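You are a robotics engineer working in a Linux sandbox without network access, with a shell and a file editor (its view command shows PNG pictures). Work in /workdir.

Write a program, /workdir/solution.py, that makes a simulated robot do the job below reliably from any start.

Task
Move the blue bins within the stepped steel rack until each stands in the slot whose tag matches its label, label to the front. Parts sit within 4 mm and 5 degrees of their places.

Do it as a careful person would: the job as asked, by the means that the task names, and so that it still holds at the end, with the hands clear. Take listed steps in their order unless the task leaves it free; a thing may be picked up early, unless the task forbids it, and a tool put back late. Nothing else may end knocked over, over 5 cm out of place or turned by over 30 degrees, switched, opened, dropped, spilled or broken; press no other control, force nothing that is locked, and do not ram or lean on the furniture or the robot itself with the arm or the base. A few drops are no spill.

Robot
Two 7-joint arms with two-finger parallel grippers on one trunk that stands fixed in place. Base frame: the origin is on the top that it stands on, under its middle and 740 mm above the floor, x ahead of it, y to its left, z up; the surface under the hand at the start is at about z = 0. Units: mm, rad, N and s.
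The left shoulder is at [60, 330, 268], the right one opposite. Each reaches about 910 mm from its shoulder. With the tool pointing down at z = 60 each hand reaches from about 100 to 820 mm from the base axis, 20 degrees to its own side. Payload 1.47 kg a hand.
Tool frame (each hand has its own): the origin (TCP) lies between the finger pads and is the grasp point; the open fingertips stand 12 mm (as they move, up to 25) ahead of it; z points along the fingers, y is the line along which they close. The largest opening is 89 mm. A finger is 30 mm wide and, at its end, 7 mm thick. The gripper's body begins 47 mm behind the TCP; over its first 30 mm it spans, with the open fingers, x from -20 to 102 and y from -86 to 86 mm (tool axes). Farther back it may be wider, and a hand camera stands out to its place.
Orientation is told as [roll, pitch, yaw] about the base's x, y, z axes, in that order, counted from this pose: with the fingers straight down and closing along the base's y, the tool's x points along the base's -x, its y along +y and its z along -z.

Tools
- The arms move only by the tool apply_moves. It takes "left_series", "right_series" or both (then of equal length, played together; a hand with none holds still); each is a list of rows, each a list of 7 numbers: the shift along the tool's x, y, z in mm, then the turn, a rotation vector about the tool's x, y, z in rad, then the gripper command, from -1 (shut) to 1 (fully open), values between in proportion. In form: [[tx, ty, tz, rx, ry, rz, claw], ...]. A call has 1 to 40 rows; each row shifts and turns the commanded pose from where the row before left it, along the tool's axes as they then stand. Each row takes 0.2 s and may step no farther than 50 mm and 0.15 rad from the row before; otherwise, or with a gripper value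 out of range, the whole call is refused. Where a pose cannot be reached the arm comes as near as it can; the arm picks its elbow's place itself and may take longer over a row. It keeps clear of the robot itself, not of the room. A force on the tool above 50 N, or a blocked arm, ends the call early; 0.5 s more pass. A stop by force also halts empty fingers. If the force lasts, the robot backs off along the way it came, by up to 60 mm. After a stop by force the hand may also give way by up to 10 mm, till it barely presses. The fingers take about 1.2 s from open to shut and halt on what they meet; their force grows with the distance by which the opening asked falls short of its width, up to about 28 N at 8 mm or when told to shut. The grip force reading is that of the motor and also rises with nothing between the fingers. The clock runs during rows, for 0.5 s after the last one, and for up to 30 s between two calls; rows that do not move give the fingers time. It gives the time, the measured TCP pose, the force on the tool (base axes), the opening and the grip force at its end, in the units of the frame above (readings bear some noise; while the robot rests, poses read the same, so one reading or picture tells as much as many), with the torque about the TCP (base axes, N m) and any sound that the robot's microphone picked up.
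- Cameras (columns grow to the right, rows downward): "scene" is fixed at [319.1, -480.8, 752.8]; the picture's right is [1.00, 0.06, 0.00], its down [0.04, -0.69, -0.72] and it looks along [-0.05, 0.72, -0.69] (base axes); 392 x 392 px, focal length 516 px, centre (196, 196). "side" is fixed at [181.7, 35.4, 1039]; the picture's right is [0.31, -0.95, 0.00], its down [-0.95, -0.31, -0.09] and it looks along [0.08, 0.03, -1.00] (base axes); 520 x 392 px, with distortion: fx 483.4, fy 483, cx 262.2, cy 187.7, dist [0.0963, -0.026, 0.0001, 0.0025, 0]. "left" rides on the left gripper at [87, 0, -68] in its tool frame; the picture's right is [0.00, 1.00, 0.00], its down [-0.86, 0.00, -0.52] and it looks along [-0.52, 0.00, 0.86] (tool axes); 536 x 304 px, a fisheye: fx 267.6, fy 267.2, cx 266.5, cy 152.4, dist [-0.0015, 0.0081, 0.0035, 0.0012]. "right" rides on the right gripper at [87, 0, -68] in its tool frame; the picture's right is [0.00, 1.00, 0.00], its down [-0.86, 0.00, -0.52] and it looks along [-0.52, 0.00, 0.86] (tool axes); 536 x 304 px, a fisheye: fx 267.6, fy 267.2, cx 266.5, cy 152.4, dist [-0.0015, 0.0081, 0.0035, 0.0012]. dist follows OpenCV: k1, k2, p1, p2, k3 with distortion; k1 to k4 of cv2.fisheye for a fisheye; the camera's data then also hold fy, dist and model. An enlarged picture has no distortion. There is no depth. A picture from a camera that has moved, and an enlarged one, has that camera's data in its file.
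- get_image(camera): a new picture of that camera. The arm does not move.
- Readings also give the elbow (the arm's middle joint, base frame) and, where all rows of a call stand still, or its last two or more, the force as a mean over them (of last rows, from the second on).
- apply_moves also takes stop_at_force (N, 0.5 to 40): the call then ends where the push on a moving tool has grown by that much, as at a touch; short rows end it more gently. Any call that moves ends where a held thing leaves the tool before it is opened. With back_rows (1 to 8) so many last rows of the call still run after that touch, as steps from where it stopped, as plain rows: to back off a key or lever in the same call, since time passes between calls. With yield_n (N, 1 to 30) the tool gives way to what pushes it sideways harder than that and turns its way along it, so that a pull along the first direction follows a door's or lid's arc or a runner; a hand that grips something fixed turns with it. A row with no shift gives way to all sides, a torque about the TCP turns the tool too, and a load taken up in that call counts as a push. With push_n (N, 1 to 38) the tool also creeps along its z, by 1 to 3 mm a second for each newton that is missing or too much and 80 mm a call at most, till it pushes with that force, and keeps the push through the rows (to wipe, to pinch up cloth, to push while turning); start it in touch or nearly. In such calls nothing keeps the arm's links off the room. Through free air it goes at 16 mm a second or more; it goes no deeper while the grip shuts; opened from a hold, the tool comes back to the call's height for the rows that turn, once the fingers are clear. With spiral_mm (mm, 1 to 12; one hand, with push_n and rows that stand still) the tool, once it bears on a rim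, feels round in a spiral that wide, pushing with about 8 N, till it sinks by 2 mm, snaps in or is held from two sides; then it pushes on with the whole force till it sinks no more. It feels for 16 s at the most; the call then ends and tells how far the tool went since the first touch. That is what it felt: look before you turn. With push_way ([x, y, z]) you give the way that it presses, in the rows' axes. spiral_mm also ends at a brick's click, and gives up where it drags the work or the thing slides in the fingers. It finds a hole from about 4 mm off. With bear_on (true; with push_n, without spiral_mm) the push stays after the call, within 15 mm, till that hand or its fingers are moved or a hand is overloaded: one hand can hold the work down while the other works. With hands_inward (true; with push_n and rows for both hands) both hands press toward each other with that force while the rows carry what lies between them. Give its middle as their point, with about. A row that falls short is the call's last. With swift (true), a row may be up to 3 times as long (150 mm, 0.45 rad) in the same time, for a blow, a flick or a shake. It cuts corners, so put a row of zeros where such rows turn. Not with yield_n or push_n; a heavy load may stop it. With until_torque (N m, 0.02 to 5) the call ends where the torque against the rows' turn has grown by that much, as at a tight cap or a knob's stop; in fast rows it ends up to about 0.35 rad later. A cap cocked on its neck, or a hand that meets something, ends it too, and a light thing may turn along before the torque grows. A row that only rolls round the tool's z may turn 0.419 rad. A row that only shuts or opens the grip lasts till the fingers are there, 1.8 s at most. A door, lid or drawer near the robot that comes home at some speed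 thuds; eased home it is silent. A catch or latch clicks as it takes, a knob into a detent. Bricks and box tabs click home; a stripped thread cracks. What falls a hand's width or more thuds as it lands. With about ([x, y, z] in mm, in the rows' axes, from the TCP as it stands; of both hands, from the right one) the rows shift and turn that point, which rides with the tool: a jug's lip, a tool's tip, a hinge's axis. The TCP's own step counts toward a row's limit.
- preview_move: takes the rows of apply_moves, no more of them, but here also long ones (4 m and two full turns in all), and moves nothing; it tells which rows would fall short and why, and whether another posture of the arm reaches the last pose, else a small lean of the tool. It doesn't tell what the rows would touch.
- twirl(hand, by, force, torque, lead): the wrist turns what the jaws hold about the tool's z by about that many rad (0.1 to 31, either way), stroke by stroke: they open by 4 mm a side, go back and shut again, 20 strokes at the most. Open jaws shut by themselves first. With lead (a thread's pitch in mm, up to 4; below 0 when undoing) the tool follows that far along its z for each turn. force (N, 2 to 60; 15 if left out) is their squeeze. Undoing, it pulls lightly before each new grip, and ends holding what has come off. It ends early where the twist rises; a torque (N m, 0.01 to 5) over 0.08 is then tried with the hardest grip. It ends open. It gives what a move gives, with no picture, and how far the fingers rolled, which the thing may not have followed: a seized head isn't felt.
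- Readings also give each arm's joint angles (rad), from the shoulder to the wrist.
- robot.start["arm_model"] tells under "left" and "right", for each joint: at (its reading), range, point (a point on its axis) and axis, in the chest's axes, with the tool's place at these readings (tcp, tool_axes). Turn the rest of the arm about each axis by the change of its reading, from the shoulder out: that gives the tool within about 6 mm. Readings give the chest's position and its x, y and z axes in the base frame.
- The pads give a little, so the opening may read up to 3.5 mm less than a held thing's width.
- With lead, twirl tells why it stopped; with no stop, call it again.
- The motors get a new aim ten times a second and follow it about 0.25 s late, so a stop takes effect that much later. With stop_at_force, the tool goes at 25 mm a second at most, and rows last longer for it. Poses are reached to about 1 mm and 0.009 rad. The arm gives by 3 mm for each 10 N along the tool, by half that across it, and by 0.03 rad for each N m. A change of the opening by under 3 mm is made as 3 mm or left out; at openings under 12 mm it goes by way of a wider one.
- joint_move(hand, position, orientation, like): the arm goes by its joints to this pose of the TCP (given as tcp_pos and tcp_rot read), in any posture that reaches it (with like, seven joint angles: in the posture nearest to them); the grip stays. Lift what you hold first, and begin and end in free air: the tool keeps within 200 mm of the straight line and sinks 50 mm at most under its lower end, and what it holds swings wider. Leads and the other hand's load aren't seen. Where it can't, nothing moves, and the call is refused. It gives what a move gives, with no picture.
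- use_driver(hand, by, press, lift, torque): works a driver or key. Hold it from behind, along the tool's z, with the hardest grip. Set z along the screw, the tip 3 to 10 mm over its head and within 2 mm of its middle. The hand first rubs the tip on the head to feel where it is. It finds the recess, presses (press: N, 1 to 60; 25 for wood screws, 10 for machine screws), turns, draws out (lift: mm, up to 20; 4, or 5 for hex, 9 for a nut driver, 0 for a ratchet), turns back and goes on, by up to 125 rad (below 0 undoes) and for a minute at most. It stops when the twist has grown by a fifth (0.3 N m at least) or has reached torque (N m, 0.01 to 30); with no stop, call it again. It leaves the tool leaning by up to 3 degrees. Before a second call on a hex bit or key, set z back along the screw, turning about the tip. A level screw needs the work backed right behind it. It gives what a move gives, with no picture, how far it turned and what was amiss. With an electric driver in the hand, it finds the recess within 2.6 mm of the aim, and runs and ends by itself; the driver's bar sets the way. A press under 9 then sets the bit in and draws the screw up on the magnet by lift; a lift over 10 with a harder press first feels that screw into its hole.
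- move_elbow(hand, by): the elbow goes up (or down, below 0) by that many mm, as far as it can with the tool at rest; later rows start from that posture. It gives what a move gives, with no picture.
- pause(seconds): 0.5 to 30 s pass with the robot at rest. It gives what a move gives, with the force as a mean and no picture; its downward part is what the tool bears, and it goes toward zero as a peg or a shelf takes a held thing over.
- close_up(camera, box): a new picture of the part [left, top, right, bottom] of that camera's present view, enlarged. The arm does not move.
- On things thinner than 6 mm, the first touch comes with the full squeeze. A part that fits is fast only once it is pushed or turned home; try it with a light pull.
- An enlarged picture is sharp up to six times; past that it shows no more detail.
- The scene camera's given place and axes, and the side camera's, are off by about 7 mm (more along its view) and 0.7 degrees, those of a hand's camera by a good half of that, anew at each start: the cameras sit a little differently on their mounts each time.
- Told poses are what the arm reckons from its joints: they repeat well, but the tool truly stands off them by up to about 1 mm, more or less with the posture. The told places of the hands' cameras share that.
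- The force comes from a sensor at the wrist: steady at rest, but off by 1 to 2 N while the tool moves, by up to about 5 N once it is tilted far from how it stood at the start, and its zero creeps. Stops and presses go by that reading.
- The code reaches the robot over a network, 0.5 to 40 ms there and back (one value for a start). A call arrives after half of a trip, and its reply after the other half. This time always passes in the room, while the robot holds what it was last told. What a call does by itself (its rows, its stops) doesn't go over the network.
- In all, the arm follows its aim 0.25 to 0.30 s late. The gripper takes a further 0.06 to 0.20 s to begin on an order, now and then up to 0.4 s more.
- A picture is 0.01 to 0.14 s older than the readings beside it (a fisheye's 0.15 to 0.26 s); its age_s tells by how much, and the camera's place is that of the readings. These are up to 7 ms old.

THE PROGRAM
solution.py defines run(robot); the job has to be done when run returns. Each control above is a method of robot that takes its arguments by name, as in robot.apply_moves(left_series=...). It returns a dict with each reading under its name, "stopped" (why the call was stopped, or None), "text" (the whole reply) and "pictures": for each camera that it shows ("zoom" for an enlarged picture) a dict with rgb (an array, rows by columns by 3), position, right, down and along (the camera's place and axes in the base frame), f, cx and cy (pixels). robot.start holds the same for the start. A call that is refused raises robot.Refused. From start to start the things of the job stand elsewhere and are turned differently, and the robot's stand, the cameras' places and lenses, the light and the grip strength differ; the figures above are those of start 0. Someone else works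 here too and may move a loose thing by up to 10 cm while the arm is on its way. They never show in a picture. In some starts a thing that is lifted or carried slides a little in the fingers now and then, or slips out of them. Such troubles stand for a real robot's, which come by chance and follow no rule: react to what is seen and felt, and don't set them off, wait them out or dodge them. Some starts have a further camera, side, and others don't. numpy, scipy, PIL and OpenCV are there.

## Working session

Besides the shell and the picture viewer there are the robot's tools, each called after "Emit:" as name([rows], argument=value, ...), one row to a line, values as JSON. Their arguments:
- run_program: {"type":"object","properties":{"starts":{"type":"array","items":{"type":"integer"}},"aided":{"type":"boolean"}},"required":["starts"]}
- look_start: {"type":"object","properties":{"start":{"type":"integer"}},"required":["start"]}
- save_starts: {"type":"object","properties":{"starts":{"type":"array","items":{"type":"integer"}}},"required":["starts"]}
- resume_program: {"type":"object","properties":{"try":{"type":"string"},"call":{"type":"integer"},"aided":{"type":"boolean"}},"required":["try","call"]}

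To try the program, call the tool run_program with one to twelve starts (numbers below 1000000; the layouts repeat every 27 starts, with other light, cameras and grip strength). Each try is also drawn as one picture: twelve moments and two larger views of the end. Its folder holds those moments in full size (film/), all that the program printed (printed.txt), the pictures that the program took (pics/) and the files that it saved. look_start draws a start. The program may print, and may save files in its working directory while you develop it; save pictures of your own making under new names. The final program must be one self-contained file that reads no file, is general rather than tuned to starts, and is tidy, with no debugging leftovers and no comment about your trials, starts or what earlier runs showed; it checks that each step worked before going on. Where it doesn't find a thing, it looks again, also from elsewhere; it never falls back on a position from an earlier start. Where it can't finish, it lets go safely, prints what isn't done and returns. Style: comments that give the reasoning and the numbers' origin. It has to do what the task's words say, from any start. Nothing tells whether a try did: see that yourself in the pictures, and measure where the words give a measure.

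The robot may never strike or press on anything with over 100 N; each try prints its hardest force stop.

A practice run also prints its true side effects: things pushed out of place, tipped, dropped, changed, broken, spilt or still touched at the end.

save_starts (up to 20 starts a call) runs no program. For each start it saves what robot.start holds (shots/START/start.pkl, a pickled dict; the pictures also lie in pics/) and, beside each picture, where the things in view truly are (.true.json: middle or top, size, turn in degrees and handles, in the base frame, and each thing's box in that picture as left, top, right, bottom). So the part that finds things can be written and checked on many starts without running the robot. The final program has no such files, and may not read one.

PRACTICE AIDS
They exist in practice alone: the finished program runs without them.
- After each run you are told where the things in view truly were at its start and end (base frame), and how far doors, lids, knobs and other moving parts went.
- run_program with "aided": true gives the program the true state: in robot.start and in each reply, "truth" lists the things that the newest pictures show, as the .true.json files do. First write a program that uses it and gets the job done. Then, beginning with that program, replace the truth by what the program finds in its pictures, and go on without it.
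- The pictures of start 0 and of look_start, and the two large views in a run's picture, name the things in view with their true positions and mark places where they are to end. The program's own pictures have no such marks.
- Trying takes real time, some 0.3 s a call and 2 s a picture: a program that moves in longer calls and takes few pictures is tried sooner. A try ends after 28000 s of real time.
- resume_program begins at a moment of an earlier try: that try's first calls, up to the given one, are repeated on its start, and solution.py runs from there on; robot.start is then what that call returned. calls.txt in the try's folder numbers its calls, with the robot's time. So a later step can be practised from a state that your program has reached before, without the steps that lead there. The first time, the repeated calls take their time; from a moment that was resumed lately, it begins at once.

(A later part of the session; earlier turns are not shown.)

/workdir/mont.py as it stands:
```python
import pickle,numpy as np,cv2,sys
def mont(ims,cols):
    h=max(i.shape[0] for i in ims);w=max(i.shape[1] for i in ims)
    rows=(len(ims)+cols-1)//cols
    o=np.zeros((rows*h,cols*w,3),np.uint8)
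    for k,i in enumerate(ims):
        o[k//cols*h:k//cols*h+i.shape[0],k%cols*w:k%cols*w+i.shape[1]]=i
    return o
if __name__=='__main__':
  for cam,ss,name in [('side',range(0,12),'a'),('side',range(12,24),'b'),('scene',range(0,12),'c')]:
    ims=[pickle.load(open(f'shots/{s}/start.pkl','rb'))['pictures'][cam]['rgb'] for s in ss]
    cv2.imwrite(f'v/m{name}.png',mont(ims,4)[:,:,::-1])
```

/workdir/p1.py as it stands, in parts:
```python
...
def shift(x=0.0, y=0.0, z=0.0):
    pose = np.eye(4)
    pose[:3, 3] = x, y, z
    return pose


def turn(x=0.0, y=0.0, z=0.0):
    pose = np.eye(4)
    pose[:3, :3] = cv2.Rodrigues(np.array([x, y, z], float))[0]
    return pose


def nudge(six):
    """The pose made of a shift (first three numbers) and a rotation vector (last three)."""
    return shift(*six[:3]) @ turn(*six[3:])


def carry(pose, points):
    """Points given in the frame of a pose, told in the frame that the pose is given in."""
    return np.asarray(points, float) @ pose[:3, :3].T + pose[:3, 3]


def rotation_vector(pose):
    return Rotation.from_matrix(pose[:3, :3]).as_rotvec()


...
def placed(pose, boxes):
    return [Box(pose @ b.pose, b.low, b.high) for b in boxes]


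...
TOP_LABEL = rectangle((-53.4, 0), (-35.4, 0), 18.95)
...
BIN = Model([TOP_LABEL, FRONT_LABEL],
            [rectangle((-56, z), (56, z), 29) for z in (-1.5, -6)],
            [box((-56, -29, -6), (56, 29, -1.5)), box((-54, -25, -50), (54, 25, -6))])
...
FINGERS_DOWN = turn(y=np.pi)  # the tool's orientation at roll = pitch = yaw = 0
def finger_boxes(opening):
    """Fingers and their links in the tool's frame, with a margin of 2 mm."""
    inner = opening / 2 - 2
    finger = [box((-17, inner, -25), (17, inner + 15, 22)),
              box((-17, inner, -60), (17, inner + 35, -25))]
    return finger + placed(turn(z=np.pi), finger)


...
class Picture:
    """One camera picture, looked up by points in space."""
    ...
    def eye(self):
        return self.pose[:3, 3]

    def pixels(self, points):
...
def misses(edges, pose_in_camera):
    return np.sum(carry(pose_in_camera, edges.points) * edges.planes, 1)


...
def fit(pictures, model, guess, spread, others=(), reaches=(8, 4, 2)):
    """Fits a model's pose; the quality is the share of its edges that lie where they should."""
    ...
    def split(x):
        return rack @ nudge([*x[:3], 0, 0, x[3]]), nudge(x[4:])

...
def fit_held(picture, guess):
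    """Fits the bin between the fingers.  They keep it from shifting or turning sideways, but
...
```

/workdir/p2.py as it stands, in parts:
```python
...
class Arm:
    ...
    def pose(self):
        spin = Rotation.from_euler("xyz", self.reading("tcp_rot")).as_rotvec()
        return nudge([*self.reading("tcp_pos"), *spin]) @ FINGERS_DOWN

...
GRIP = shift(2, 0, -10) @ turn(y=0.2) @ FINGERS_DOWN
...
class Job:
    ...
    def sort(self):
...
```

Emit:
run_program(starts=[100,101,102,103,104,105,106,107,108,109,110,111], aided=true)

```text
start 100: the program ran to its end; ended at 238 s after 131 calls; force stops 0; side effects: none; picture: runs/009_start100/film.png
truly, at the start (base frame, mm): numbered bin middle [388.0, -142.0, 143.0], turned -90.0 degrees; numbered bin middle [242.0, -142.0, 60.0], turned -90.0 degrees; numbered bin middle [242.0, 242.0, 60.0], turned -90.0 degrees; numbered bin middle [388.0, 146.0, 143.0], turned -90.0 degrees; numbered bin middle [242.0, 146.0, 60.0], turned -90.0 degrees; numbered bin middle [388.0, -46.0, 143.0], turned -90.0 degrees; numbered bin middle [242.0, 50.0, 60.0], turned -90.0 degrees; numbered bin middle [388.0, 242.0, 143.0], turned -90.0 degrees
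truly, at the end (base frame, mm): numbered bin middle [389.0, 243.0, 143.0], turned -90.0 degrees; numbered bin middle [390.0, 146.0, 143.0], turned -90.0 degrees; numbered bin middle [389.0, 51.0, 143.0], turned -90.0 degrees; numbered bin middle [388.0, -47.0, 143.0], turned -90.0 degrees; numbered bin middle [389.0, -141.0, 143.0], turned -90.0 degrees; numbered bin middle [243.0, 241.0, 60.0], turned -90.0 degrees; numbered bin middle [243.0, 145.0, 60.0], turned -90.0 degrees; numbered bin middle [243.0, -46.0, 60.0], turned -90.0 degrees
8 0

start 101: the program ran to its end; ended at 234 s after 135 calls; force stops 0; side effects: none; picture: runs/009_start101/film.png
truly, at the start (base frame, mm): numbered bin middle [338.0, -192.0, 143.0], turned -90.0 degrees; numbered bin middle [192.0, -192.0, 60.0], turned -90.0 degrees; numbered bin middle [192.0, 192.0, 60.0], turned -90.0 degrees; numbered bin middle [338.0, 96.0, 143.0], turned -90.0 degrees; numbered bin middle [192.0, 96.0, 60.0], turned -90.0 degrees; numbered bin middle [338.0, -96.0, 143.0], turned -90.0 degrees; numbered bin middle [192.0, 0.0, 60.0], turned -90.0 degrees; numbered bin middle [338.0, 192.0, 143.0], turned -90.0 degrees
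truly, at the end (base frame, mm): numbered bin middle [340.0, 192.0, 143.0], turned -90.0 degrees; numbered bin middle [339.0, 96.0, 143.0], turned -90.0 degrees; numbered bin middle [339.0, 1.0, 143.0], turned -90.0 degrees; numbered bin middle [339.0, -97.0, 143.0], turned -90.0 degrees; numbered bin middle [338.0, -193.0, 143.0], turned -90.0 degrees; numbered bin middle [193.0, 192.0, 60.0], turned -90.0 degrees; numbered bin middle [193.0, 96.0, 60.0], turned -90.0 degrees; numbered bin middle [193.0, -96.0, 60.0], turned -90.0 degrees
8 0

start 102: the program ran to its end; ended at 241 s after 147 calls; force stops 0; side effects: none; picture: runs/009_start102/film.png
truly, at the start (base frame, mm): numbered bin middle [388.0, -142.0, 143.0], turned -90.0 degrees; numbered bin middle [242.0, -142.0, 60.0], turned -90.0 degrees; numbered bin middle [242.0, 242.0, 60.0], turned -90.0 degrees; numbered bin middle [388.0, 146.0, 143.0], turned -90.0 degrees; numbered bin middle [242.0, 146.0, 60.0], turned -90.0 degrees; numbered bin middle [388.0, -46.0, 143.0], turned -90.0 degrees; numbered bin middle [242.0, 50.0, 60.0], turned -90.0 degrees; numbered bin middle [388.0, 242.0, 143.0], turned -90.0 degrees
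truly, at the end (base frame, mm): numbered bin middle [389.0, 242.0, 143.0], turned -90.0 degrees; numbered bin middle [389.0, 147.0, 143.0], turned -90.0 degrees; numbered bin middle [389.0, 49.0, 143.0], turned -90.0 degrees; numbered bin middle [388.0, -47.0, 143.0], turned -90.0 degrees; numbered bin middle [388.0, -142.0, 143.0], turned -90.0 degrees; numbered bin middle [243.0, 241.0, 60.0], turned -90.0 degrees; numbered bin middle [242.0, 146.0, 60.0], turned -90.0 degrees; numbered bin middle [242.0, -46.0, 60.0], turned -90.0 degrees
8 0

start 103: the program ran to its end; ended at 245 s after 145 calls; force stops 0; side effects: none; picture: runs/009_start103/film.png
truly, at the start (base frame, mm): numbered bin middle [338.0, -192.0, 143.0], turned -90.0 degrees; numbered bin middle [192.0, -192.0, 60.0], turned -90.0 degrees; numbered bin middle [192.0, 192.0, 60.0], turned -90.0 degrees; numbered bin middle [338.0, 96.0, 143.0], turned -90.0 degrees; numbered bin middle [192.0, 96.0, 60.0], turned -90.0 degrees; numbered bin middle [338.0, -96.0, 143.0], turned -90.0 degrees; numbered bin middle [192.0, 0.0, 60.0], turned -90.0 degrees; numbered bin middle [338.0, 192.0, 143.0], turned -90.0 degrees
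truly, at the end (base frame, mm): numbered bin middle [339.0, 192.0, 143.0], turned -90.0 degrees; numbered bin middle [338.0, 96.0, 143.0], turned -90.0 degrees; numbered bin middle [339.0, 0.0, 143.0], turned -90.0 degrees; numbered bin middle [339.0, -96.0, 143.0], turned -90.0 degrees; numbered bin middle [338.0, -192.0, 143.0], turned -90.0 degrees; numbered bin middle [192.0, 192.0, 60.0], turned -90.0 degrees; numbered bin middle [192.0, 96.0, 60.0], turned -90.0 degrees; numbered bin middle [193.0, -97.0, 60.0], turned -90.0 degrees
8 0

start 104: the program ran to its end; ended at 241 s after 141 calls; force stops 0; side effects: none; picture: runs/009_start104/film.png
truly, at the start (base frame, mm): numbered bin middle [388.0, -142.0, 143.0], turned -90.0 degrees; numbered bin middle [242.0, -142.0, 60.0], turned -90.0 degrees; numbered bin middle [242.0, 242.0, 60.0], turned -90.0 degrees; numbered bin middle [388.0, 146.0, 143.0], turned -90.0 degrees; numbered bin middle [242.0, 146.0, 60.0], turned -90.0 degrees; numbered bin middle [388.0, -46.0, 143.0], turned -90.0 degrees; numbered bin middle [242.0, 50.0, 60.0], turned -90.0 degrees; numbered bin middle [388.0, 242.0, 143.0], turned -90.0 degrees
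truly, at the end (base frame, mm): numbered bin middle [389.0, 242.0, 143.0], turned -90.0 degrees; numbered bin middle [389.0, 146.0, 143.0], turned -90.0 degrees; numbered bin middle [389.0, 50.0, 143.0], turned -90.0 degrees; numbered bin middle [389.0, -46.0, 143.0], turned -90.0 degrees; numbered bin middle [388.0, -142.0, 143.0], turned -90.0 degrees; numbered bin middle [243.0, 241.0, 60.0], turned -90.0 degrees; numbered bin middle [243.0, 147.0, 60.0], turned -90.0 degrees; numbered bin middle [243.0, -46.0, 60.0], turned -90.0 degrees
8 0

start 105: the program ran to its end; ended at 251 s after 161 calls; force stops 0; side effects: none; picture: runs/009_start105/film.png
truly, at the start (base frame, mm): numbered bin middle [338.0, -192.0, 143.0], turned -90.0 degrees; numbered bin middle [192.0, -192.0, 60.0], turned -90.0 degrees; numbered bin middle [192.0, 192.0, 60.0], turned -90.0 degrees; numbered bin middle [338.0, 96.0, 143.0], turned -90.0 degrees; numbered bin middle [192.0, 96.0, 60.0], turned -90.0 degrees; numbered bin middle [338.0, -96.0, 143.0], turned -90.0 degrees; numbered bin middle [192.0, 0.0, 60.0], turned -90.0 degrees; numbered bin middle [338.0, 192.0, 143.0], turned -90.0 degrees
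truly, at the end (base frame, mm): numbered bin middle [339.0, 192.0, 143.0], turned -90.0 degrees; numbered bin middle [338.0, 96.0, 143.0], turned -90.0 degrees; numbered bin middle [339.0, 0.0, 143.0], turned -90.0 degrees; numbered bin middle [339.0, -97.0, 143.0], turned -90.0 degrees; numbered bin middle [338.0, -192.0, 143.0], turned -89.0 degrees; numbered bin middle [193.0, 192.0, 60.0], turned -90.0 degrees; numbered bin middle [193.0, 96.0, 60.0], turned -90.0 degrees; numbered bin middle [194.0, -96.0, 60.0], turned -90.0 degrees
8 0

start 106: the program ran to its end; ended at 239 s after 139 calls; force stops 0; side effects: none; picture: runs/009_start106/film.png
truly, at the start (base frame, mm): numbered bin middle [388.0, -142.0, 143.0], turned -90.0 degrees; numbered bin middle [242.0, -142.0, 60.0], turned -90.0 degrees; numbered bin middle [242.0, 242.0, 60.0], turned -90.0 degrees; numbered bin middle [388.0, 146.0, 143.0], turned -90.0 degrees; numbered bin middle [242.0, 146.0, 60.0], turned -90.0 degrees; numbered bin middle [388.0, -46.0, 143.0], turned -90.0 degrees; numbered bin middle [242.0, 50.0, 60.0], turned -90.0 degrees; numbered bin middle [388.0, 242.0, 143.0], turned -90.0 degrees
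truly, at the end (base frame, mm): numbered bin middle [388.0, 241.0, 143.0], turned -90.0 degrees; numbered bin middle [388.0, 146.0, 143.0], turned -90.0 degrees; numbered bin middle [389.0, 50.0, 143.0], turned -90.0 degrees; numbered bin middle [389.0, -46.0, 143.0], turned -90.0 degrees; numbered bin middle [388.0, -142.0, 143.0], turned -90.0 degrees; numbered bin middle [242.0, 242.0, 60.0], turned -90.0 degrees; numbered bin middle [242.0, 146.0, 60.0], turned -90.0 degrees; numbered bin middle [242.0, -45.0, 60.0], turned -90.0 degrees
8 0

start 107: the program ran to its end; ended at 239 s after 137 calls; force stops 0; side effects: none; picture: runs/009_start107/film.png
truly, at the start (base frame, mm): numbered bin middle [388.0, -142.0, 143.0], turned -90.0 degrees; numbered bin middle [242.0, -142.0, 60.0], turned -90.0 degrees; numbered bin middle [242.0, 242.0, 60.0], turned -90.0 degrees; numbered bin middle [388.0, 146.0, 143.0], turned -90.0 degrees; numbered bin middle [242.0, 146.0, 60.0], turned -90.0 degrees; numbered bin middle [388.0, -46.0, 143.0], turned -90.0 degrees; numbered bin middle [242.0, 50.0, 60.0], turned -90.0 degrees; numbered bin middle [388.0, 242.0, 143.0], turned -90.0 degrees
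truly, at the end (base frame, mm): numbered bin middle [388.0, 242.0, 143.0], turned -90.0 degrees; numbered bin middle [389.0, 146.0, 143.0], turned -90.0 degrees; numbered bin middle [390.0, 50.0, 143.0], turned -90.0 degrees; numbered bin middle [389.0, -46.0, 143.0], turned -90.0 degrees; numbered bin middle [389.0, -142.0, 143.0], turned -90.0 degrees; numbered bin middle [242.0, 242.0, 60.0], turned -90.0 degrees; numbered bin middle [242.0, 145.0, 60.0], turned -90.0 degrees; numbered bin middle [244.0, -46.0, 60.0], turned -90.0 degrees
8 0

start 108: the program ran to its end; ended at 249 s after 151 calls; force stops 0; side effects: none; picture: runs/009_start108/film.png
truly, at the start (base frame, mm): numbered bin middle [388.0, -42.0, 143.0], turned -90.0 degrees; numbered bin middle [242.0, -42.0, 60.0], turned -90.0 degrees; numbered bin middle [242.0, 342.0, 60.0], turned -90.0 degrees; numbered bin middle [388.0, 246.0, 143.0], turned -90.0 degrees; numbered bin middle [242.0, 246.0, 60.0], turned -90.0 degrees; numbered bin middle [388.0, 54.0, 143.0], turned -90.0 degrees; numbered bin middle [242.0, 150.0, 60.0], turned -90.0 degrees; numbered bin middle [388.0, 342.0, 143.0], turned -90.0 degrees
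truly, at the end (base frame, mm): numbered bin middle [388.0, 342.0, 143.0], turned -90.0 degrees; numbered bin middle [389.0, 246.0, 143.0], turned -90.0 degrees; numbered bin middle [389.0, 150.0, 143.0], turned -90.0 degrees; numbered bin middle [389.0, 54.0, 143.0], turned -90.0 degrees; numbered bin middle [388.0, -42.0, 143.0], turned -90.0 degrees; numbered bin middle [242.0, 342.0, 60.0], turned -90.0 degrees; numbered bin middle [243.0, 246.0, 60.0], turned -90.0 degrees; numbered bin middle [243.0, 54.0, 60.0], turned -90.0 degrees
8 0

start 109: the program ran to its end; ended at 239 s after 137 calls; force stops 0; side effects: none; picture: runs/009_start109/film.png
truly, at the start (base frame, mm): numbered bin middle [338.0, -192.0, 143.0], turned -90.0 degrees; numbered bin middle [192.0, -192.0, 60.0], turned -90.0 degrees; numbered bin middle [192.0, 192.0, 60.0], turned -90.0 degrees; numbered bin middle [338.0, 96.0, 143.0], turned -90.0 degrees; numbered bin middle [192.0, 96.0, 60.0], turned -90.0 degrees; numbered bin middle [338.0, -96.0, 143.0], turned -90.0 degrees; numbered bin middle [192.0, 0.0, 60.0], turned -90.0 degrees; numbered bin middle [338.0, 192.0, 143.0], turned -90.0 degrees
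truly, at the end (base frame, mm): numbered bin middle [339.0, 192.0, 143.0], turned -90.0 degrees; numbered bin middle [339.0, 95.0, 143.0], turned -90.0 degrees; numbered bin middle [339.0, 0.0, 143.0], turned -90.0 degrees; numbered bin middle [339.0, -96.0, 143.0], turned -90.0 degrees; numbered bin middle [339.0, -192.0, 143.0], turned -90.0 degrees; numbered bin middle [193.0, 191.0, 60.0], turned -90.0 degrees; numbered bin middle [193.0, 96.0, 60.0], turned -90.0 degrees; numbered bin middle [193.0, -96.0, 60.0], turned -90.0 degrees
8 0

start 110: the program ran to its end; ended at 239 s after 139 calls; force stops 0; side effects: none; picture: runs/009_start110/film.png
truly, at the start (base frame, mm): numbered bin middle [388.0, -142.0, 143.0], turned -90.0 degrees; numbered bin middle [242.0, -142.0, 60.0], turned -90.0 degrees; numbered bin middle [242.0, 242.0, 60.0], turned -90.0 degrees; numbered bin middle [388.0, 146.0, 143.0], turned -90.0 degrees; numbered bin middle [242.0, 146.0, 60.0], turned -90.0 degrees; numbered bin middle [388.0, -46.0, 143.0], turned -90.0 degrees; numbered bin middle [242.0, 50.0, 60.0], turned -90.0 degrees; numbered bin middle [388.0, 242.0, 143.0], turned -90.0 degrees
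truly, at the end (base frame, mm): numbered bin middle [389.0, 242.0, 143.0], turned -90.0 degrees; numbered bin middle [389.0, 146.0, 143.0], turned -90.0 degrees; numbered bin middle [388.0, 50.0, 143.0], turned -90.0 degrees; numbered bin middle [389.0, -46.0, 143.0], turned -89.0 degrees; numbered bin middle [388.0, -143.0, 143.0], turned -90.0 degrees; numbered bin middle [243.0, 242.0, 60.0], turned -90.0 degrees; numbered bin middle [243.0, 146.0, 60.0], turned -90.0 degrees; numbered bin middle [243.0, -46.0, 60.0], turned -90.0 degrees
8 0

start 111: the program ran to its end; ended at 244 s after 137 calls; force stops 0; side effects: none; picture: runs/009_start111/film.png
truly, at the start (base frame, mm): numbered bin middle [388.0, -42.0, 143.0], turned -90.0 degrees; numbered bin middle [242.0, -42.0, 60.0], turned -90.0 degrees; numbered bin middle [242.0, 342.0, 60.0], turned -90.0 degrees; numbered bin middle [388.0, 246.0, 143.0], turned -90.0 degrees; numbered bin middle [242.0, 246.0, 60.0], turned -90.0 degrees; numbered bin middle [388.0, 54.0, 143.0], turned -90.0 degrees; numbered bin middle [242.0, 150.0, 60.0], turned -90.0 degrees; numbered bin middle [388.0, 342.0, 143.0], turned -90.0 degrees
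truly, at the end (base frame, mm): numbered bin middle [388.0, 342.0, 143.0], turned -90.0 degrees; numbered bin middle [388.0, 245.0, 143.0], turned -90.0 degrees; numbered bin middle [388.0, 150.0, 143.0], turned -90.0 degrees; numbered bin middle [389.0, 54.0, 143.0], turned -90.0 degrees; numbered bin middle [389.0, -42.0, 143.0], turned -90.0 degrees; numbered bin middle [243.0, 342.0, 60.0], turned -90.0 degrees; numbered bin middle [243.0, 246.0, 60.0], turned -90.0 degrees; numbered bin middle [243.0, 54.0, 60.0], turned -90.0 degrees
8 0
```

```bash
cd /workdir && cat > stat.py.txt <<'E'
import sys,glob,re,numpy as np
np.set_printoptions(precision=1,suppress=True,linewidth=200)
def vec(l,key): return np.array(re.search(key+r' \[([^\]]*)\]',l).group(1).replace(',',' ').split(),float)
for f in sorted(glob.glob(f'runs/{sys.argv[1]}_*/log.txt')):
    L=open(f).read().split('\n')
    hq=[float(l.split()[1]) for l in L if 'fit_held' in l];rq=[float(l.split()[1]) for l in L if 'fit_rack' in l]
    m=[[np.array(x.split(),float) for x in re.findall(r'\[([^\]]*)\]',l)] for l in L if ' match ' in l]
    sl=[];cur=[];fin=[]
    for l in L:
        if ' sight ' in l: cur.append((vec(l,'hang'),vec(l,'rel')))
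        elif ' inspect ' in l and cur:
            sl.append((len(cur),min(c[0][2] for c in cur),max((c[0][4] for c in cur),key=abs)));fin.append(cur[-1][1]);cur=[]
    q=np.array([vec(l,' q') for l in L if ' q [' in l][1:])
    print(f.split('/')[1][4:],'hq %.2f rq %.2f match %.2f marg %.2f'%(min(hq,default=0),min(rq,default=0),max(a.max() for a,b in m),min((b-a).min() for a,b in m)),'n',''.join(str(s[0]) for s in sl),'slides',[(round(s[1]),round(s[2])) for s in sl if s[1]<-2.5],'q4 %.2f q7 %.2f'%(q[:,3].max(),q[:,6].min()),'fin',abs(np.array(fin)).max(0) if fin else '')
E
python stat.py.txt 009
```

```text
start100 hq 0.69 rq 0.74 match 0.59 marg 0.43 n 22222222 slides [] q4 3.00 q7 -2.93 fin [1.8 0.9 1.2 0.3 1.4 0.1]
start101 hq 0.71 rq 0.68 match 0.61 marg 0.25 n 22223322 slides [(-4, -2), (-7, -2)] q4 3.05 q7 -2.79 fin [1.4 1.  1.7 0.2 1.3 0.3]
start102 hq 0.60 rq 0.71 match 0.42 marg 0.30 n 32433234 slides [(-4, -1), (-7, -4), (-6, -2)] q4 2.98 q7 -2.94 fin [1.1 0.9 2.1 0.4 2.4 0.4]
start103 hq 0.60 rq 0.73 match 0.37 marg 0.33 n 25622222 slides [(-11, 7)] q4 3.09 q7 -2.81 fin [0.9 0.7 1.1 0.1 1.2 0.4]
start104 hq 0.68 rq 0.68 match 0.45 marg 0.19 n 23423232 slides [(-7, -2), (-6, -3), (-6, -2)] q4 2.98 q7 -2.93 fin [1.  0.8 1.6 0.3 1.8 0.3]
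start105 hq 0.41 rq 0.64 match 0.63 marg 0.14 n 310233334 slides [(-18, 4), (-10, 13), (-12, 7), (-3, -2)] q4 3.15 q7 -2.79 fin [1.3 0.8 3.2 0.1 2.8 0.4]
start106 hq 0.71 rq 0.74 match 0.47 marg 0.27 n 33223322 slides [] q4 2.99 q7 -2.94 fin [0.9 0.8 1.2 0.3 1.7 0.1]
start107 hq 0.62 rq 0.70 match 0.74 marg 0.13 n 23232322 slides [(-8, 7), (-3, -2), (-7, -2)] q4 3.07 q7 -2.94 fin [1.4 0.8 1.8 0.3 1.3 0.4]
start108 hq 0.53 rq 0.73 match 0.46 marg 0.34 n 62433332 slides [(-12, 5), (-4, -3), (-5, -1), (-5, -2)] q4 3.02 q7 -3.01 fin [0.7 0.4 2.9 0.2 1.6 0.3]
start109 hq 0.63 rq 0.71 match 0.43 marg 0.30 n 22224223 slides [(-4, -2), (-13, -3)] q4 3.05 q7 -2.79 fin [1.  1.3 1.2 0.3 2.9 0.6]
start110 hq 0.67 rq 0.74 match 0.54 marg 0.35 n 32224232 slides [] q4 2.99 q7 -2.92 fin [1.2 1.  0.8 0.2 1.7 0.3]
start111 hq 0.63 rq 0.77 match 0.37 marg 0.21 n 32222233 slides [] q4 3.02 q7 -3.03 fin [1.1 0.5 1.1 0.3 2.1 0.2]
```

```bash
cd /workdir && awk '/inspect/{n++} n==3' runs/009_start105/log.txt | sed -e 's/stopped in.*/STOP/' -e 's/  */ /g' | cut -c1-150; echo; awk '/inspect/{n++} n==5' runs/009_start103/log.txt | grep -v PIC | sed -e 's/stopped in.*/STOP/' -e 's/  */ /g' -e 's/ q \[.*\]//'| cut -c1-150
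```

```text
 inspect [-1.31 -0.07 0. 0. 0. -0. ] c [336.9 -95.21 143.09]
32 54.4 apply l 14 8 [338.9, -95.5, 157.7] [0.001, 0.197, 0.002] w 79.9 F [-0.3, 0.1, 0.0] q [ 0.58 0.3 0.39 1.87 0.05 1.1 -2.21] 
33 56.6 apply l 1 [338.9, -95.6, 158.0] [0.0, 0.195, 0.002] w 57.5 F [-0.5, -0.2, 0.2] q [ 0.58 0.3 0.39 1.87 0.05 1.1 -2.21] 
34 58.0 apply l 4 10 [338.4, -95.1, 172.6] [0.0, 0.195, 0.002] w 57.5 F [-0.6, -0.3, -0.9] q [ 0.57 0.29 0.39 1.85 0.06 1.14 -2.21] 
35 62.2 apply l 18 [193.4, 191.7, 254.6] [0.0, 0.197, 0.004] w 57.5 F [-0.5, -0.2, -0.5] q [ 0.5 -0.91 0.11 2.64 0.19 1.57 -2.6 ] 
36 64.2 apply l 7 [193.2, 191.9, 124.5] [0.0, 0.195, 0.002] w 57.5 F [-0.4, 0.3, -0.6] q [ 0.53 -0.8 0.16 2.97 0.25 1.14 -2.64] 
37 PIC 11 ([191.0, 192.0, 103.0], 5, -90.0)
 fit_held 0.66 c [189.52 192.78 102.08]
 sight rel [ 0.69 0.07 42.26 -0.05 4.73 0.17] hang [ 0.35 0.91 -7.5 -0.04 4.91 0.14] slot [-0.43 0.42 -0.36]
38 66.6 apply l 7 4 [192.3, 192.1, 97.2] [-0.002, 0.11, -0.007] w 57.5 F [-0.3, -0.1, -0.7] q [ 0.57 -0.83 0.21 3.07 0.27 0.99 -2.6 ] 
39 PIC 12 ([192.0, 192.0, 75.0], 1, -90.0)
 fit_held 0.44 c [188.6 192.69 71.92]
 sight rel [-0.55 0.19 12.27 -0.1 3.59 0.04] hang [ -0.22 0.63 -10.12 -0.01 8.61 0.44] slot [-0.68 0.23 -0.48]
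40 68.0 apply l 2 4 [192.9, 190.8, 99.2] [0.004, 0.054, -0.005] w 57.5 F [-0.4, 0.0, -0.5] q [ 0.59 -0.9 0.25 3.1 0.27 0.98 -2.56] 
41 PIC 13 ([194.0, 191.0, 77.0], 4, -90.0)
 fit_held 0.42 c [186.8 191.15 74.94]
 sight rel [-1.96 -1.71 15.35 0.24 4.28 0.34] hang [-2.13 0.25 -8.72 0.01 12.55 0.68] slot [-0.75 0.45 -0.57]
42 69.4 apply l 2 4 [195.5, 192.9, 97.9] [-0.007, -0.019, -0.005] w 57.5 F [-0.4, 0.0, -0.8] q [ 0.62 -0.99 0.28 3.15 0.27 0.96 -2.53] 
43 PIC 14 ([198.0, 193.0, 76.0], 8, -90.0)
 fit_held 0.74 c [196.69 193.56 74.72]
 sight rel [ 2.34 1.1 15.08 -0.48 -7.39 0.02] hang [ 0.32 0.86 -7.97 -0.07 5.03 0.35] slot [-0.25 0.35 -0.67]
44 70.9 apply l 3 4 [192.7, 191.8, 96.9] [0.007, 0.107, -0.008] w 57.5 F [-0.3, -0.1, -0.4] q [ 0.56 -0.83 0.23 3.07 0.28 0.99 -2.61] 
45 PIC 15 ([193.0, 192.0, 75.0], 1, -90.0)
 fit_held 0.41 c [188.73 192.78 71.28]
 sight rel [-0.5 0.3 11.14 0.36 3.72 -0.06] hang [ -0.44 0.83 -10.45 -0.08 8.97 0.57] slot [-0.53 0.03 0.01]
46 72.3 apply l 2 4 [193.1, 191.9, 99.5] [0.004, 0.044, -0.007] w 57.5 F [-0.2, 0.3, -0.4] q [ 0.58 -0.92 0.26 3.1 0.28 0.99 -2.57] 
47 PIC 16 ([194.0, 192.0, 78.0], 4, -90.0)
 fit_held 0.85 c [192.87 192.47 76.42]
 sight rel [ 0.37 -0.28 17.07 -0. -4.06 -0.14] hang [ 0.27 0.58 -7.85 -0.24 4.79 0.31] slot [-0.64 0.44 -0.8 ]
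48 73.7 apply l 2 4 [192.9, 192.0, 96.2] [-0.005, 0.11, -0.009] w 57.5 F [-0.4, 0.0, -0.9] q [ 0.56 -0.83 0.22 3.08 0.28 0.99 -2.62] 
49 PIC 17 ([193.0, 192.0, 74.0], 1, -90.0)
 fit_held 0.59 c [191.16 192.3 73.44]
 sight rel [ 0.77 -0.02 14.25 -0.58 -0.39 -0.21] hang [ 0.24 0.54 -7.6 -0.31 4.63 0.3 ] slot [-1.17 0.26 -0.9 ]
50 75.0 apply l 2 4 [191.8, 191.5, 96.0] [0.012, 0.115, 0.002] w 57.5 F [-0.5, -0.5, -0.6] q [ 0.56 -0.81 0.23 3.06 0.28 0.99 -2.6 ] 
51 PIC 18 ([192.0, 191.0, 74.0], 0, -90.0)
 fit_held 0.66 c [189.43 192.2 72.33]
 sight rel [-0.88 -0.5 12.75 0.35 1.18 0.15] hang [ 0.22 0.58 -8.52 -0.37 5.94 0.18] slot [-0.56 0.24 -0.51]
52 76.4 apply l 2 4 [193.0, 192.4, 97.6] [0.004, 0.1, -0.008] w 57.5 F [-0.4, 0.0, -0.7] q [ 0.56 -0.84 0.23 3.08 0.27 0.99 -2.6 ] 
53 PIC 19 ([193.0, 192.0, 76.0], 1, -90.0)
 fit_held 0.46 c [190.8 192.84 73.77]
 sight rel [ 0.51 0.74 14.32 -0.11 0.78 -0.27] hang [ 0.2 0.49 -8.65 -0.36 6.37 0.25] slot [-0.76 -0.17 -0.64]
54 78.8 apply l 7 3 [192.7, 192.2, 83.4] [0.009, 0.086, 0.0] w 57.5 F [-0.1, -0.3, 0.3] q [ 0.58 -0.81 0.25 3.1 0.29 0.92 -2.58] STOP
55 PIC 20 ([193.0, 192.0, 62.0], 2, -90.0)
 fit_held 0.73 c [192.25 192.74 61.14]
 sight rel [ 0.15 0.24 1.81 0.09 -2.83 0.07] hang [ 0.63 0.52 -7.12 -0.41 3.68 0.24] slot [-0.51 0.13 -0.79]
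56 80.5 apply l 1 [192.7, 192.2, 83.4] [0.009, 0.086, 0.002] w 79.7 F [-0.3, -0.2, 0.0] q [ 0.58 -0.81 0.25 3.1 0.29 0.92 -2.58] 
57 83.7 apply l 13 8 [192.6, 192.0, 141.2] [0.009, 0.084, 0.002] w 79.7 F [-0.3, -0.1, 0.0] q [ 0.56 -0.96 0.2 2.99 0.23 1.18 -2.56] 
58 PIC 21 ([193.0, 192.0, 60.0], 0, -90.0)

 inspect [ 0.1 0.2 0. 0. 0. -0. ] c [338.51 192.26 143.04]
50 85.8 apply l 14 8 [340.6, 192.4, 157.6] [0.0, 0.201, -0.002] w 79.6 F [0.6, -0.4, 0.1] 
51 88.0 apply l 1 [340.6, 192.4, 157.8] [0.0, 0.201, -0.002] w 57.6 F [0.5, -0.5, 0.4] 
52 89.5 apply l 5 10 [340.5, 192.3, 172.8] [0.0, 0.201, -0.002] w 57.6 F [0.3, -0.2, -0.6] 
53 93.7 apply l 18 [195.8, -95.9, 254.5] [0.0, 0.201, -0.002] w 57.6 F [0.0, -0.3, -0.7] 
54 95.7 apply l 7 [195.5, -95.2, 123.7] [0.0, 0.201, -0.002] w 57.6 F [0.3, -0.6, -0.5] 
 fit_held 0.88 c [192.85 -94.47 109.75]
 sight rel [ 0.46 1.22 49.08 0. 0.09 -0.17] hang [-0.67 0.72 1.05 0. -0.06 -0.01] slot [-0.35 0.14 0.63]
56 98.4 apply l 9 4 [195.4, -97.8, 89.5] [0.002, 0.192, 0.007] w 57.6 F [0.2, -0.5, -0.7] 
 fit_held 0.69 c [193.25 -97.27 75.37]
 sight rel [ 0.22 -1.82 15.19 0.03 -0.7 0.3 ] hang [-0.36 0.54 0.89 -0.06 -0.21 -0.06] slot [-0.08 0.37 0.14]
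58 99.8 apply l 2 4 [195.8, -95.7, 88.3] [0.002, 0.209, -0.001] w 57.6 F [0.1, -0.4, -0.4] 
 fit_held 0.62 c [192.4 -95.37 72.79]
 sight rel [ 0.81 0.51 12.47 -0.02 2.31 -0.13] hang [-0.47 0.33 -0.55 -0.09 1.82 -0.08] slot [-0.2 -0.04 0.26]
60 101.1 apply l 2 4 [194.5, -95.7, 89.8] [0.0, 0.171, -0.002] w 57.6 F [0.1, -0.7, -0.5] 
 fit_held 0.61 c [192.73 -95.02 75.88]
 sight rel [-0.89 0.62 15.43 -0.13 -2.07 -0.12] hang [-0.34 0.71 1.14 -0.09 -0.38 -0.03] slot [-0.08 0.25 0.39]
62 102.5 apply l 2 4 [195.4, -96.8, 88.9] [0.002, 0.206, 0.003] w 57.6 F [0.3, -0.7, -0.6] 
 fit_held 0.70 c [193.11 -96.11 74.89]
 sight rel [ 0.6 -0.63 14.65 -0.04 -0.09 0.04] hang [-0.38 0.72 0.97 -0.12 -0.41 -0.09] slot [-0.33 0.38 0.19]
64 104.7 apply l 7 3 [195.2, -96.9, 75.0] [0.001, 0.204, 0.002] w 57.6 F [0.3, -0.5, 0.4] STOP
 fit_held 0.78 c [193.21 -96.23 61.47]
 sight rel [ 0.35 -0.49 1.08 -0.13 -0.44 0.09] hang [-0.21 0.72 1.46 -0.12 -0.64 -0.03] slot [-0.12 0.14 0.34]
66 106.2 apply l 1 [195.3, -96.9, 75.0] [0.001, 0.204, 0.002] w 80.4 F [0.4, -0.7, 0.1] 
67 109.4 apply l 13 8 [194.6, -96.5, 133.4] [0.001, 0.204, 0.004] w 80.4 F [0.2, -0.4, 0.0] 
```

```bash
cd /workdir && cat > dev.py <<'E'
exec(open('p1.py').read()+open('p2.py').read())
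import pickle,time,sys,glob
from mont import mont
np.set_printoptions(precision=2,suppress=True,linewidth=220)
def tool(d): return nudge([*d['pos'],*Rotation.from_euler('xyz',d['rot']).as_rotvec()])@FINGERS_DOWN
def pic(d,mount=np.eye(4)):
    p=Picture(d['pic'],placed(tool(d),finger_boxes(d['w'])));p.pose=p.told@mount;return p
def draw(p,f,k=3,model=None,blue=False):
    im=np.asarray(p.data['rgb'])
    if blue: im=np.repeat(np.clip(p.blue*500,0,255).astype(np.uint8)[...,None],3,2)
    im=cv2.resize(im,None,fx=k,fy=k,interpolation=cv2.INTER_CUBIC)
    for e in f.edges:
        if e.picture is not p: continue
        r=misses(e,inv(p.pose)@f.pose)
        for u,m in zip(p.pixels(carry(f.pose,e.points)),r):
            cv2.circle(im,tuple(np.rint((u+.5)*k-.5).astype(int).tolist()),2,(0,255,0) if abs(m)<.8 else (255,0,0),-1)
    return im
E
cat > t3.py <<'E'
from dev import *
ims=[]
for st,i in((105,12),(105,13),(105,16)):
    D=pickle.load(open(f'runs/009_start{st}/D.pkl','rb'));d=D[i];p=pic(d,D[0]['mount'])
    f=fit_held(p,tool(d)@inv(GRIP)@nudge([.3,.8,-7.6,0,.084,0]))
    print(f.quality,np.degrees(rotation_vector(f.pose)))
    ims+=[draw(p,f)[200:850,570:1030],draw(p,f,blue=True)[200:850,570:1030]]
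cv2.imwrite('v/a.png',mont(ims[0::2]+ims[1::2],3)[:,:,::-1])
E
python t3.py
```

```text
0.4444444444444444 [-0.09  3.43 -0.12]
0.7397260273972602 [ 0.09 -3.31 -0.15]
0.8493150684931506 [ 0.02 -4.13 -0.26]
```

View /workdir/v/a.png

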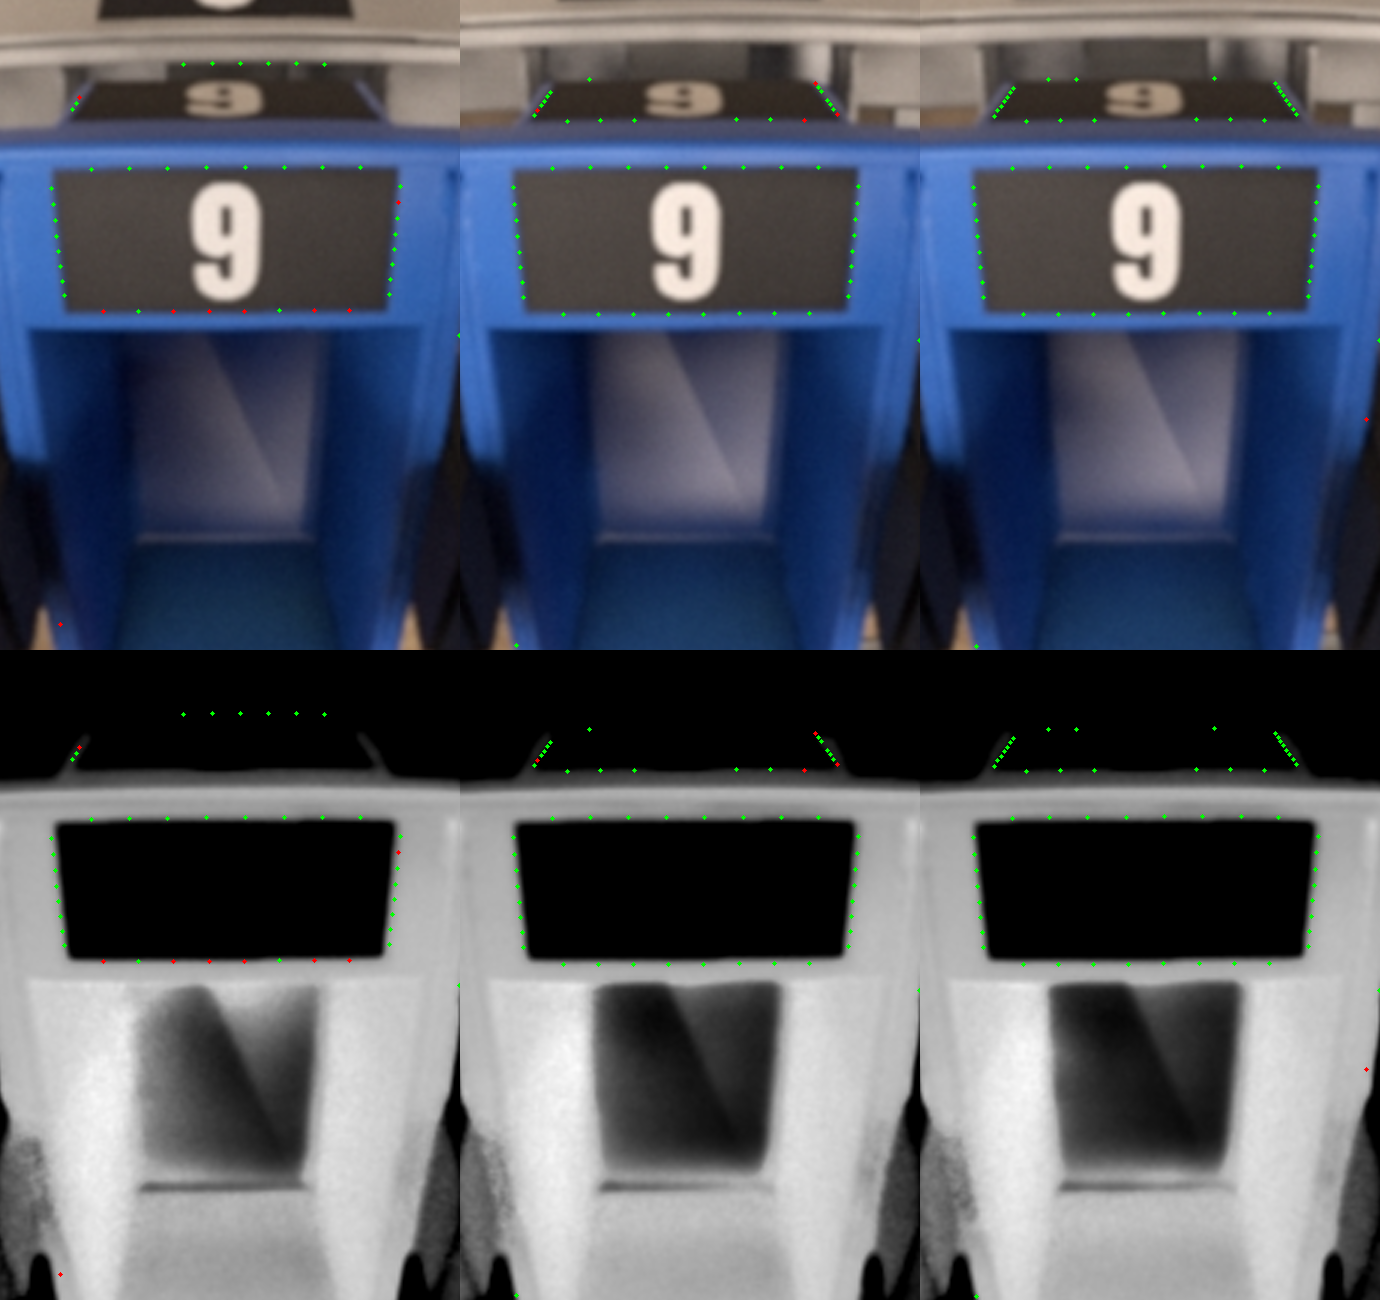

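```bash
cd /workdir && cat > t4.py <<'E'
from dev import *
from multiprocessing import Pool
import os
def fit_held2(picture, guess):
    rough=fit_held(picture,guess)
    spread = (8, 1, 8, 0.005, 0.15, 0.01)
    label=shift(*TOP_LABEL.mean(0))
    starts=[guess]+[rough.pose@label@turn(y=t)@inv(label) for t in np.radians([0,-1.5,1.5,-3,3,-4.5,4.5,-6,6])]
    return max((fit([picture],BIN,s,spread,reaches=(2,2)) for s in starts),key=lambda f:f.quality)
def one(f):
    D=pickle.load(open(f,'rb'));E=[];h=[inv(GRIP)]*2
    for i,d in enumerate(D):
        if d['w']>65: h=[inv(GRIP)]*2;continue
        p=pic(d,D[0]['mount']);tr=min(d['truth'],key=lambda t:norm(np.array(t['centre'])-d['pos']))
        row=[int(f.split('start')[1][:3]),i,tr['tilt']]
        for k,g in enumerate((fit_held,fit_held2)):
            t=time.time();r=g(p,tool(d)@h[k]);h[k]=inv(tool(d))@r.pose
            row+=[r.quality,np.degrees(rotation_vector(r.pose)[1]),np.degrees(rotation_vector(GRIP@h[k])[1]),time.time()-t]
        E.append(row)
    return E
if __name__=='__main__':
    print(os.cpu_count())
    E=np.vstack(Pool(4).map(one,sorted(glob.glob('runs/009*/D.pkl'))))
    for k in (4,8):
        e=abs(E[:,k])-E[:,2];print(e.mean(),e.std(),np.sort(abs(e))[-12:],E[:,k-1].min(),E[:,k+2].mean())
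    print(E[abs(abs(E[:,8])-E[:,2])>1.3])
E
OMP_NUM_THREADS=1 OPENBLAS_NUM_THREADS=1 python t4.py
```

```text
2
0.30508027914021985 0.6287428590662961 [1.42 1.51 1.6  1.72 1.75 1.76 1.8  2.07 2.36 2.45 2.64 2.95] 0.4074074074074074 0.4049882935360074
0.2791562603920358 0.619576444420337 [1.32 1.44 1.57 1.7  1.72 1.75 1.78 1.81 1.89 2.12 2.26 2.39] 0.5555555555555556 0.8535932246595621
[[104.    10.     1.     0.88  -1.08  -1.02   0.39   0.93  -2.44  -2.38   0.84]
 [104.    11.     0.     0.68  -1.04  -1.9    0.39   0.97  -2.12  -2.98   0.86]
 [104.    12.     0.     0.93  -0.67  -1.98   0.44   0.95  -1.32  -2.64   0.84]
 [104.    40.     0.     0.68   1.6    1.88   0.42   0.66   1.57   1.85   0.93]
 [107.    16.     1.     0.93  -1.99  -2.56   0.48   0.95  -2.89  -3.46   0.99]
 [108.    19.     0.     0.56   1.8    2.03   0.4    0.56   1.7    1.93   0.85]
 [108.    29.     1.     1.    -3.36  -3.31   0.41   1.    -3.39  -3.33   0.95]
 [108.    30.     2.     0.97   0.28  -2.87   0.38   0.97   0.25  -2.9    0.84]
 [108.    31.     2.     0.97   0.24  -2.8    0.42   0.97   0.19  -2.85   0.82]
 [109.    23.     2.     0.78   0.99  -2.16   0.37   0.95   0.22  -2.93   0.79]
 [109.    25.     0.     0.68   2.95   1.17   0.42   0.95  -1.32  -3.09   0.89]
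 [110.    39.     0.     0.67   1.75   2.21   0.61   0.67   1.72   2.18   0.95]
 [111.    38.     0.     0.65   2.07   2.25   0.2    0.66   2.26   2.43   0.48]]
```

```bash
cd /workdir && cat > t3.py <<'E'
from dev import *
ims=[]
for st,i in((104,11),(104,40),(107,16),(108,19),(108,29),(109,25),(110,39),(111,38)):
    D=pickle.load(open(f'runs/009_start{st}/D.pkl','rb'));d=D[i];p=pic(d,D[0]['mount'])
    f=fit_held(p,tool(d)@inv(GRIP))
    ims+=[draw(p,f,2)[110:,350:720]]
cv2.imwrite('v/a.png',mont(ims,4)[:,:,::-1])
E
python t3.py
```

```text
(no output)
```

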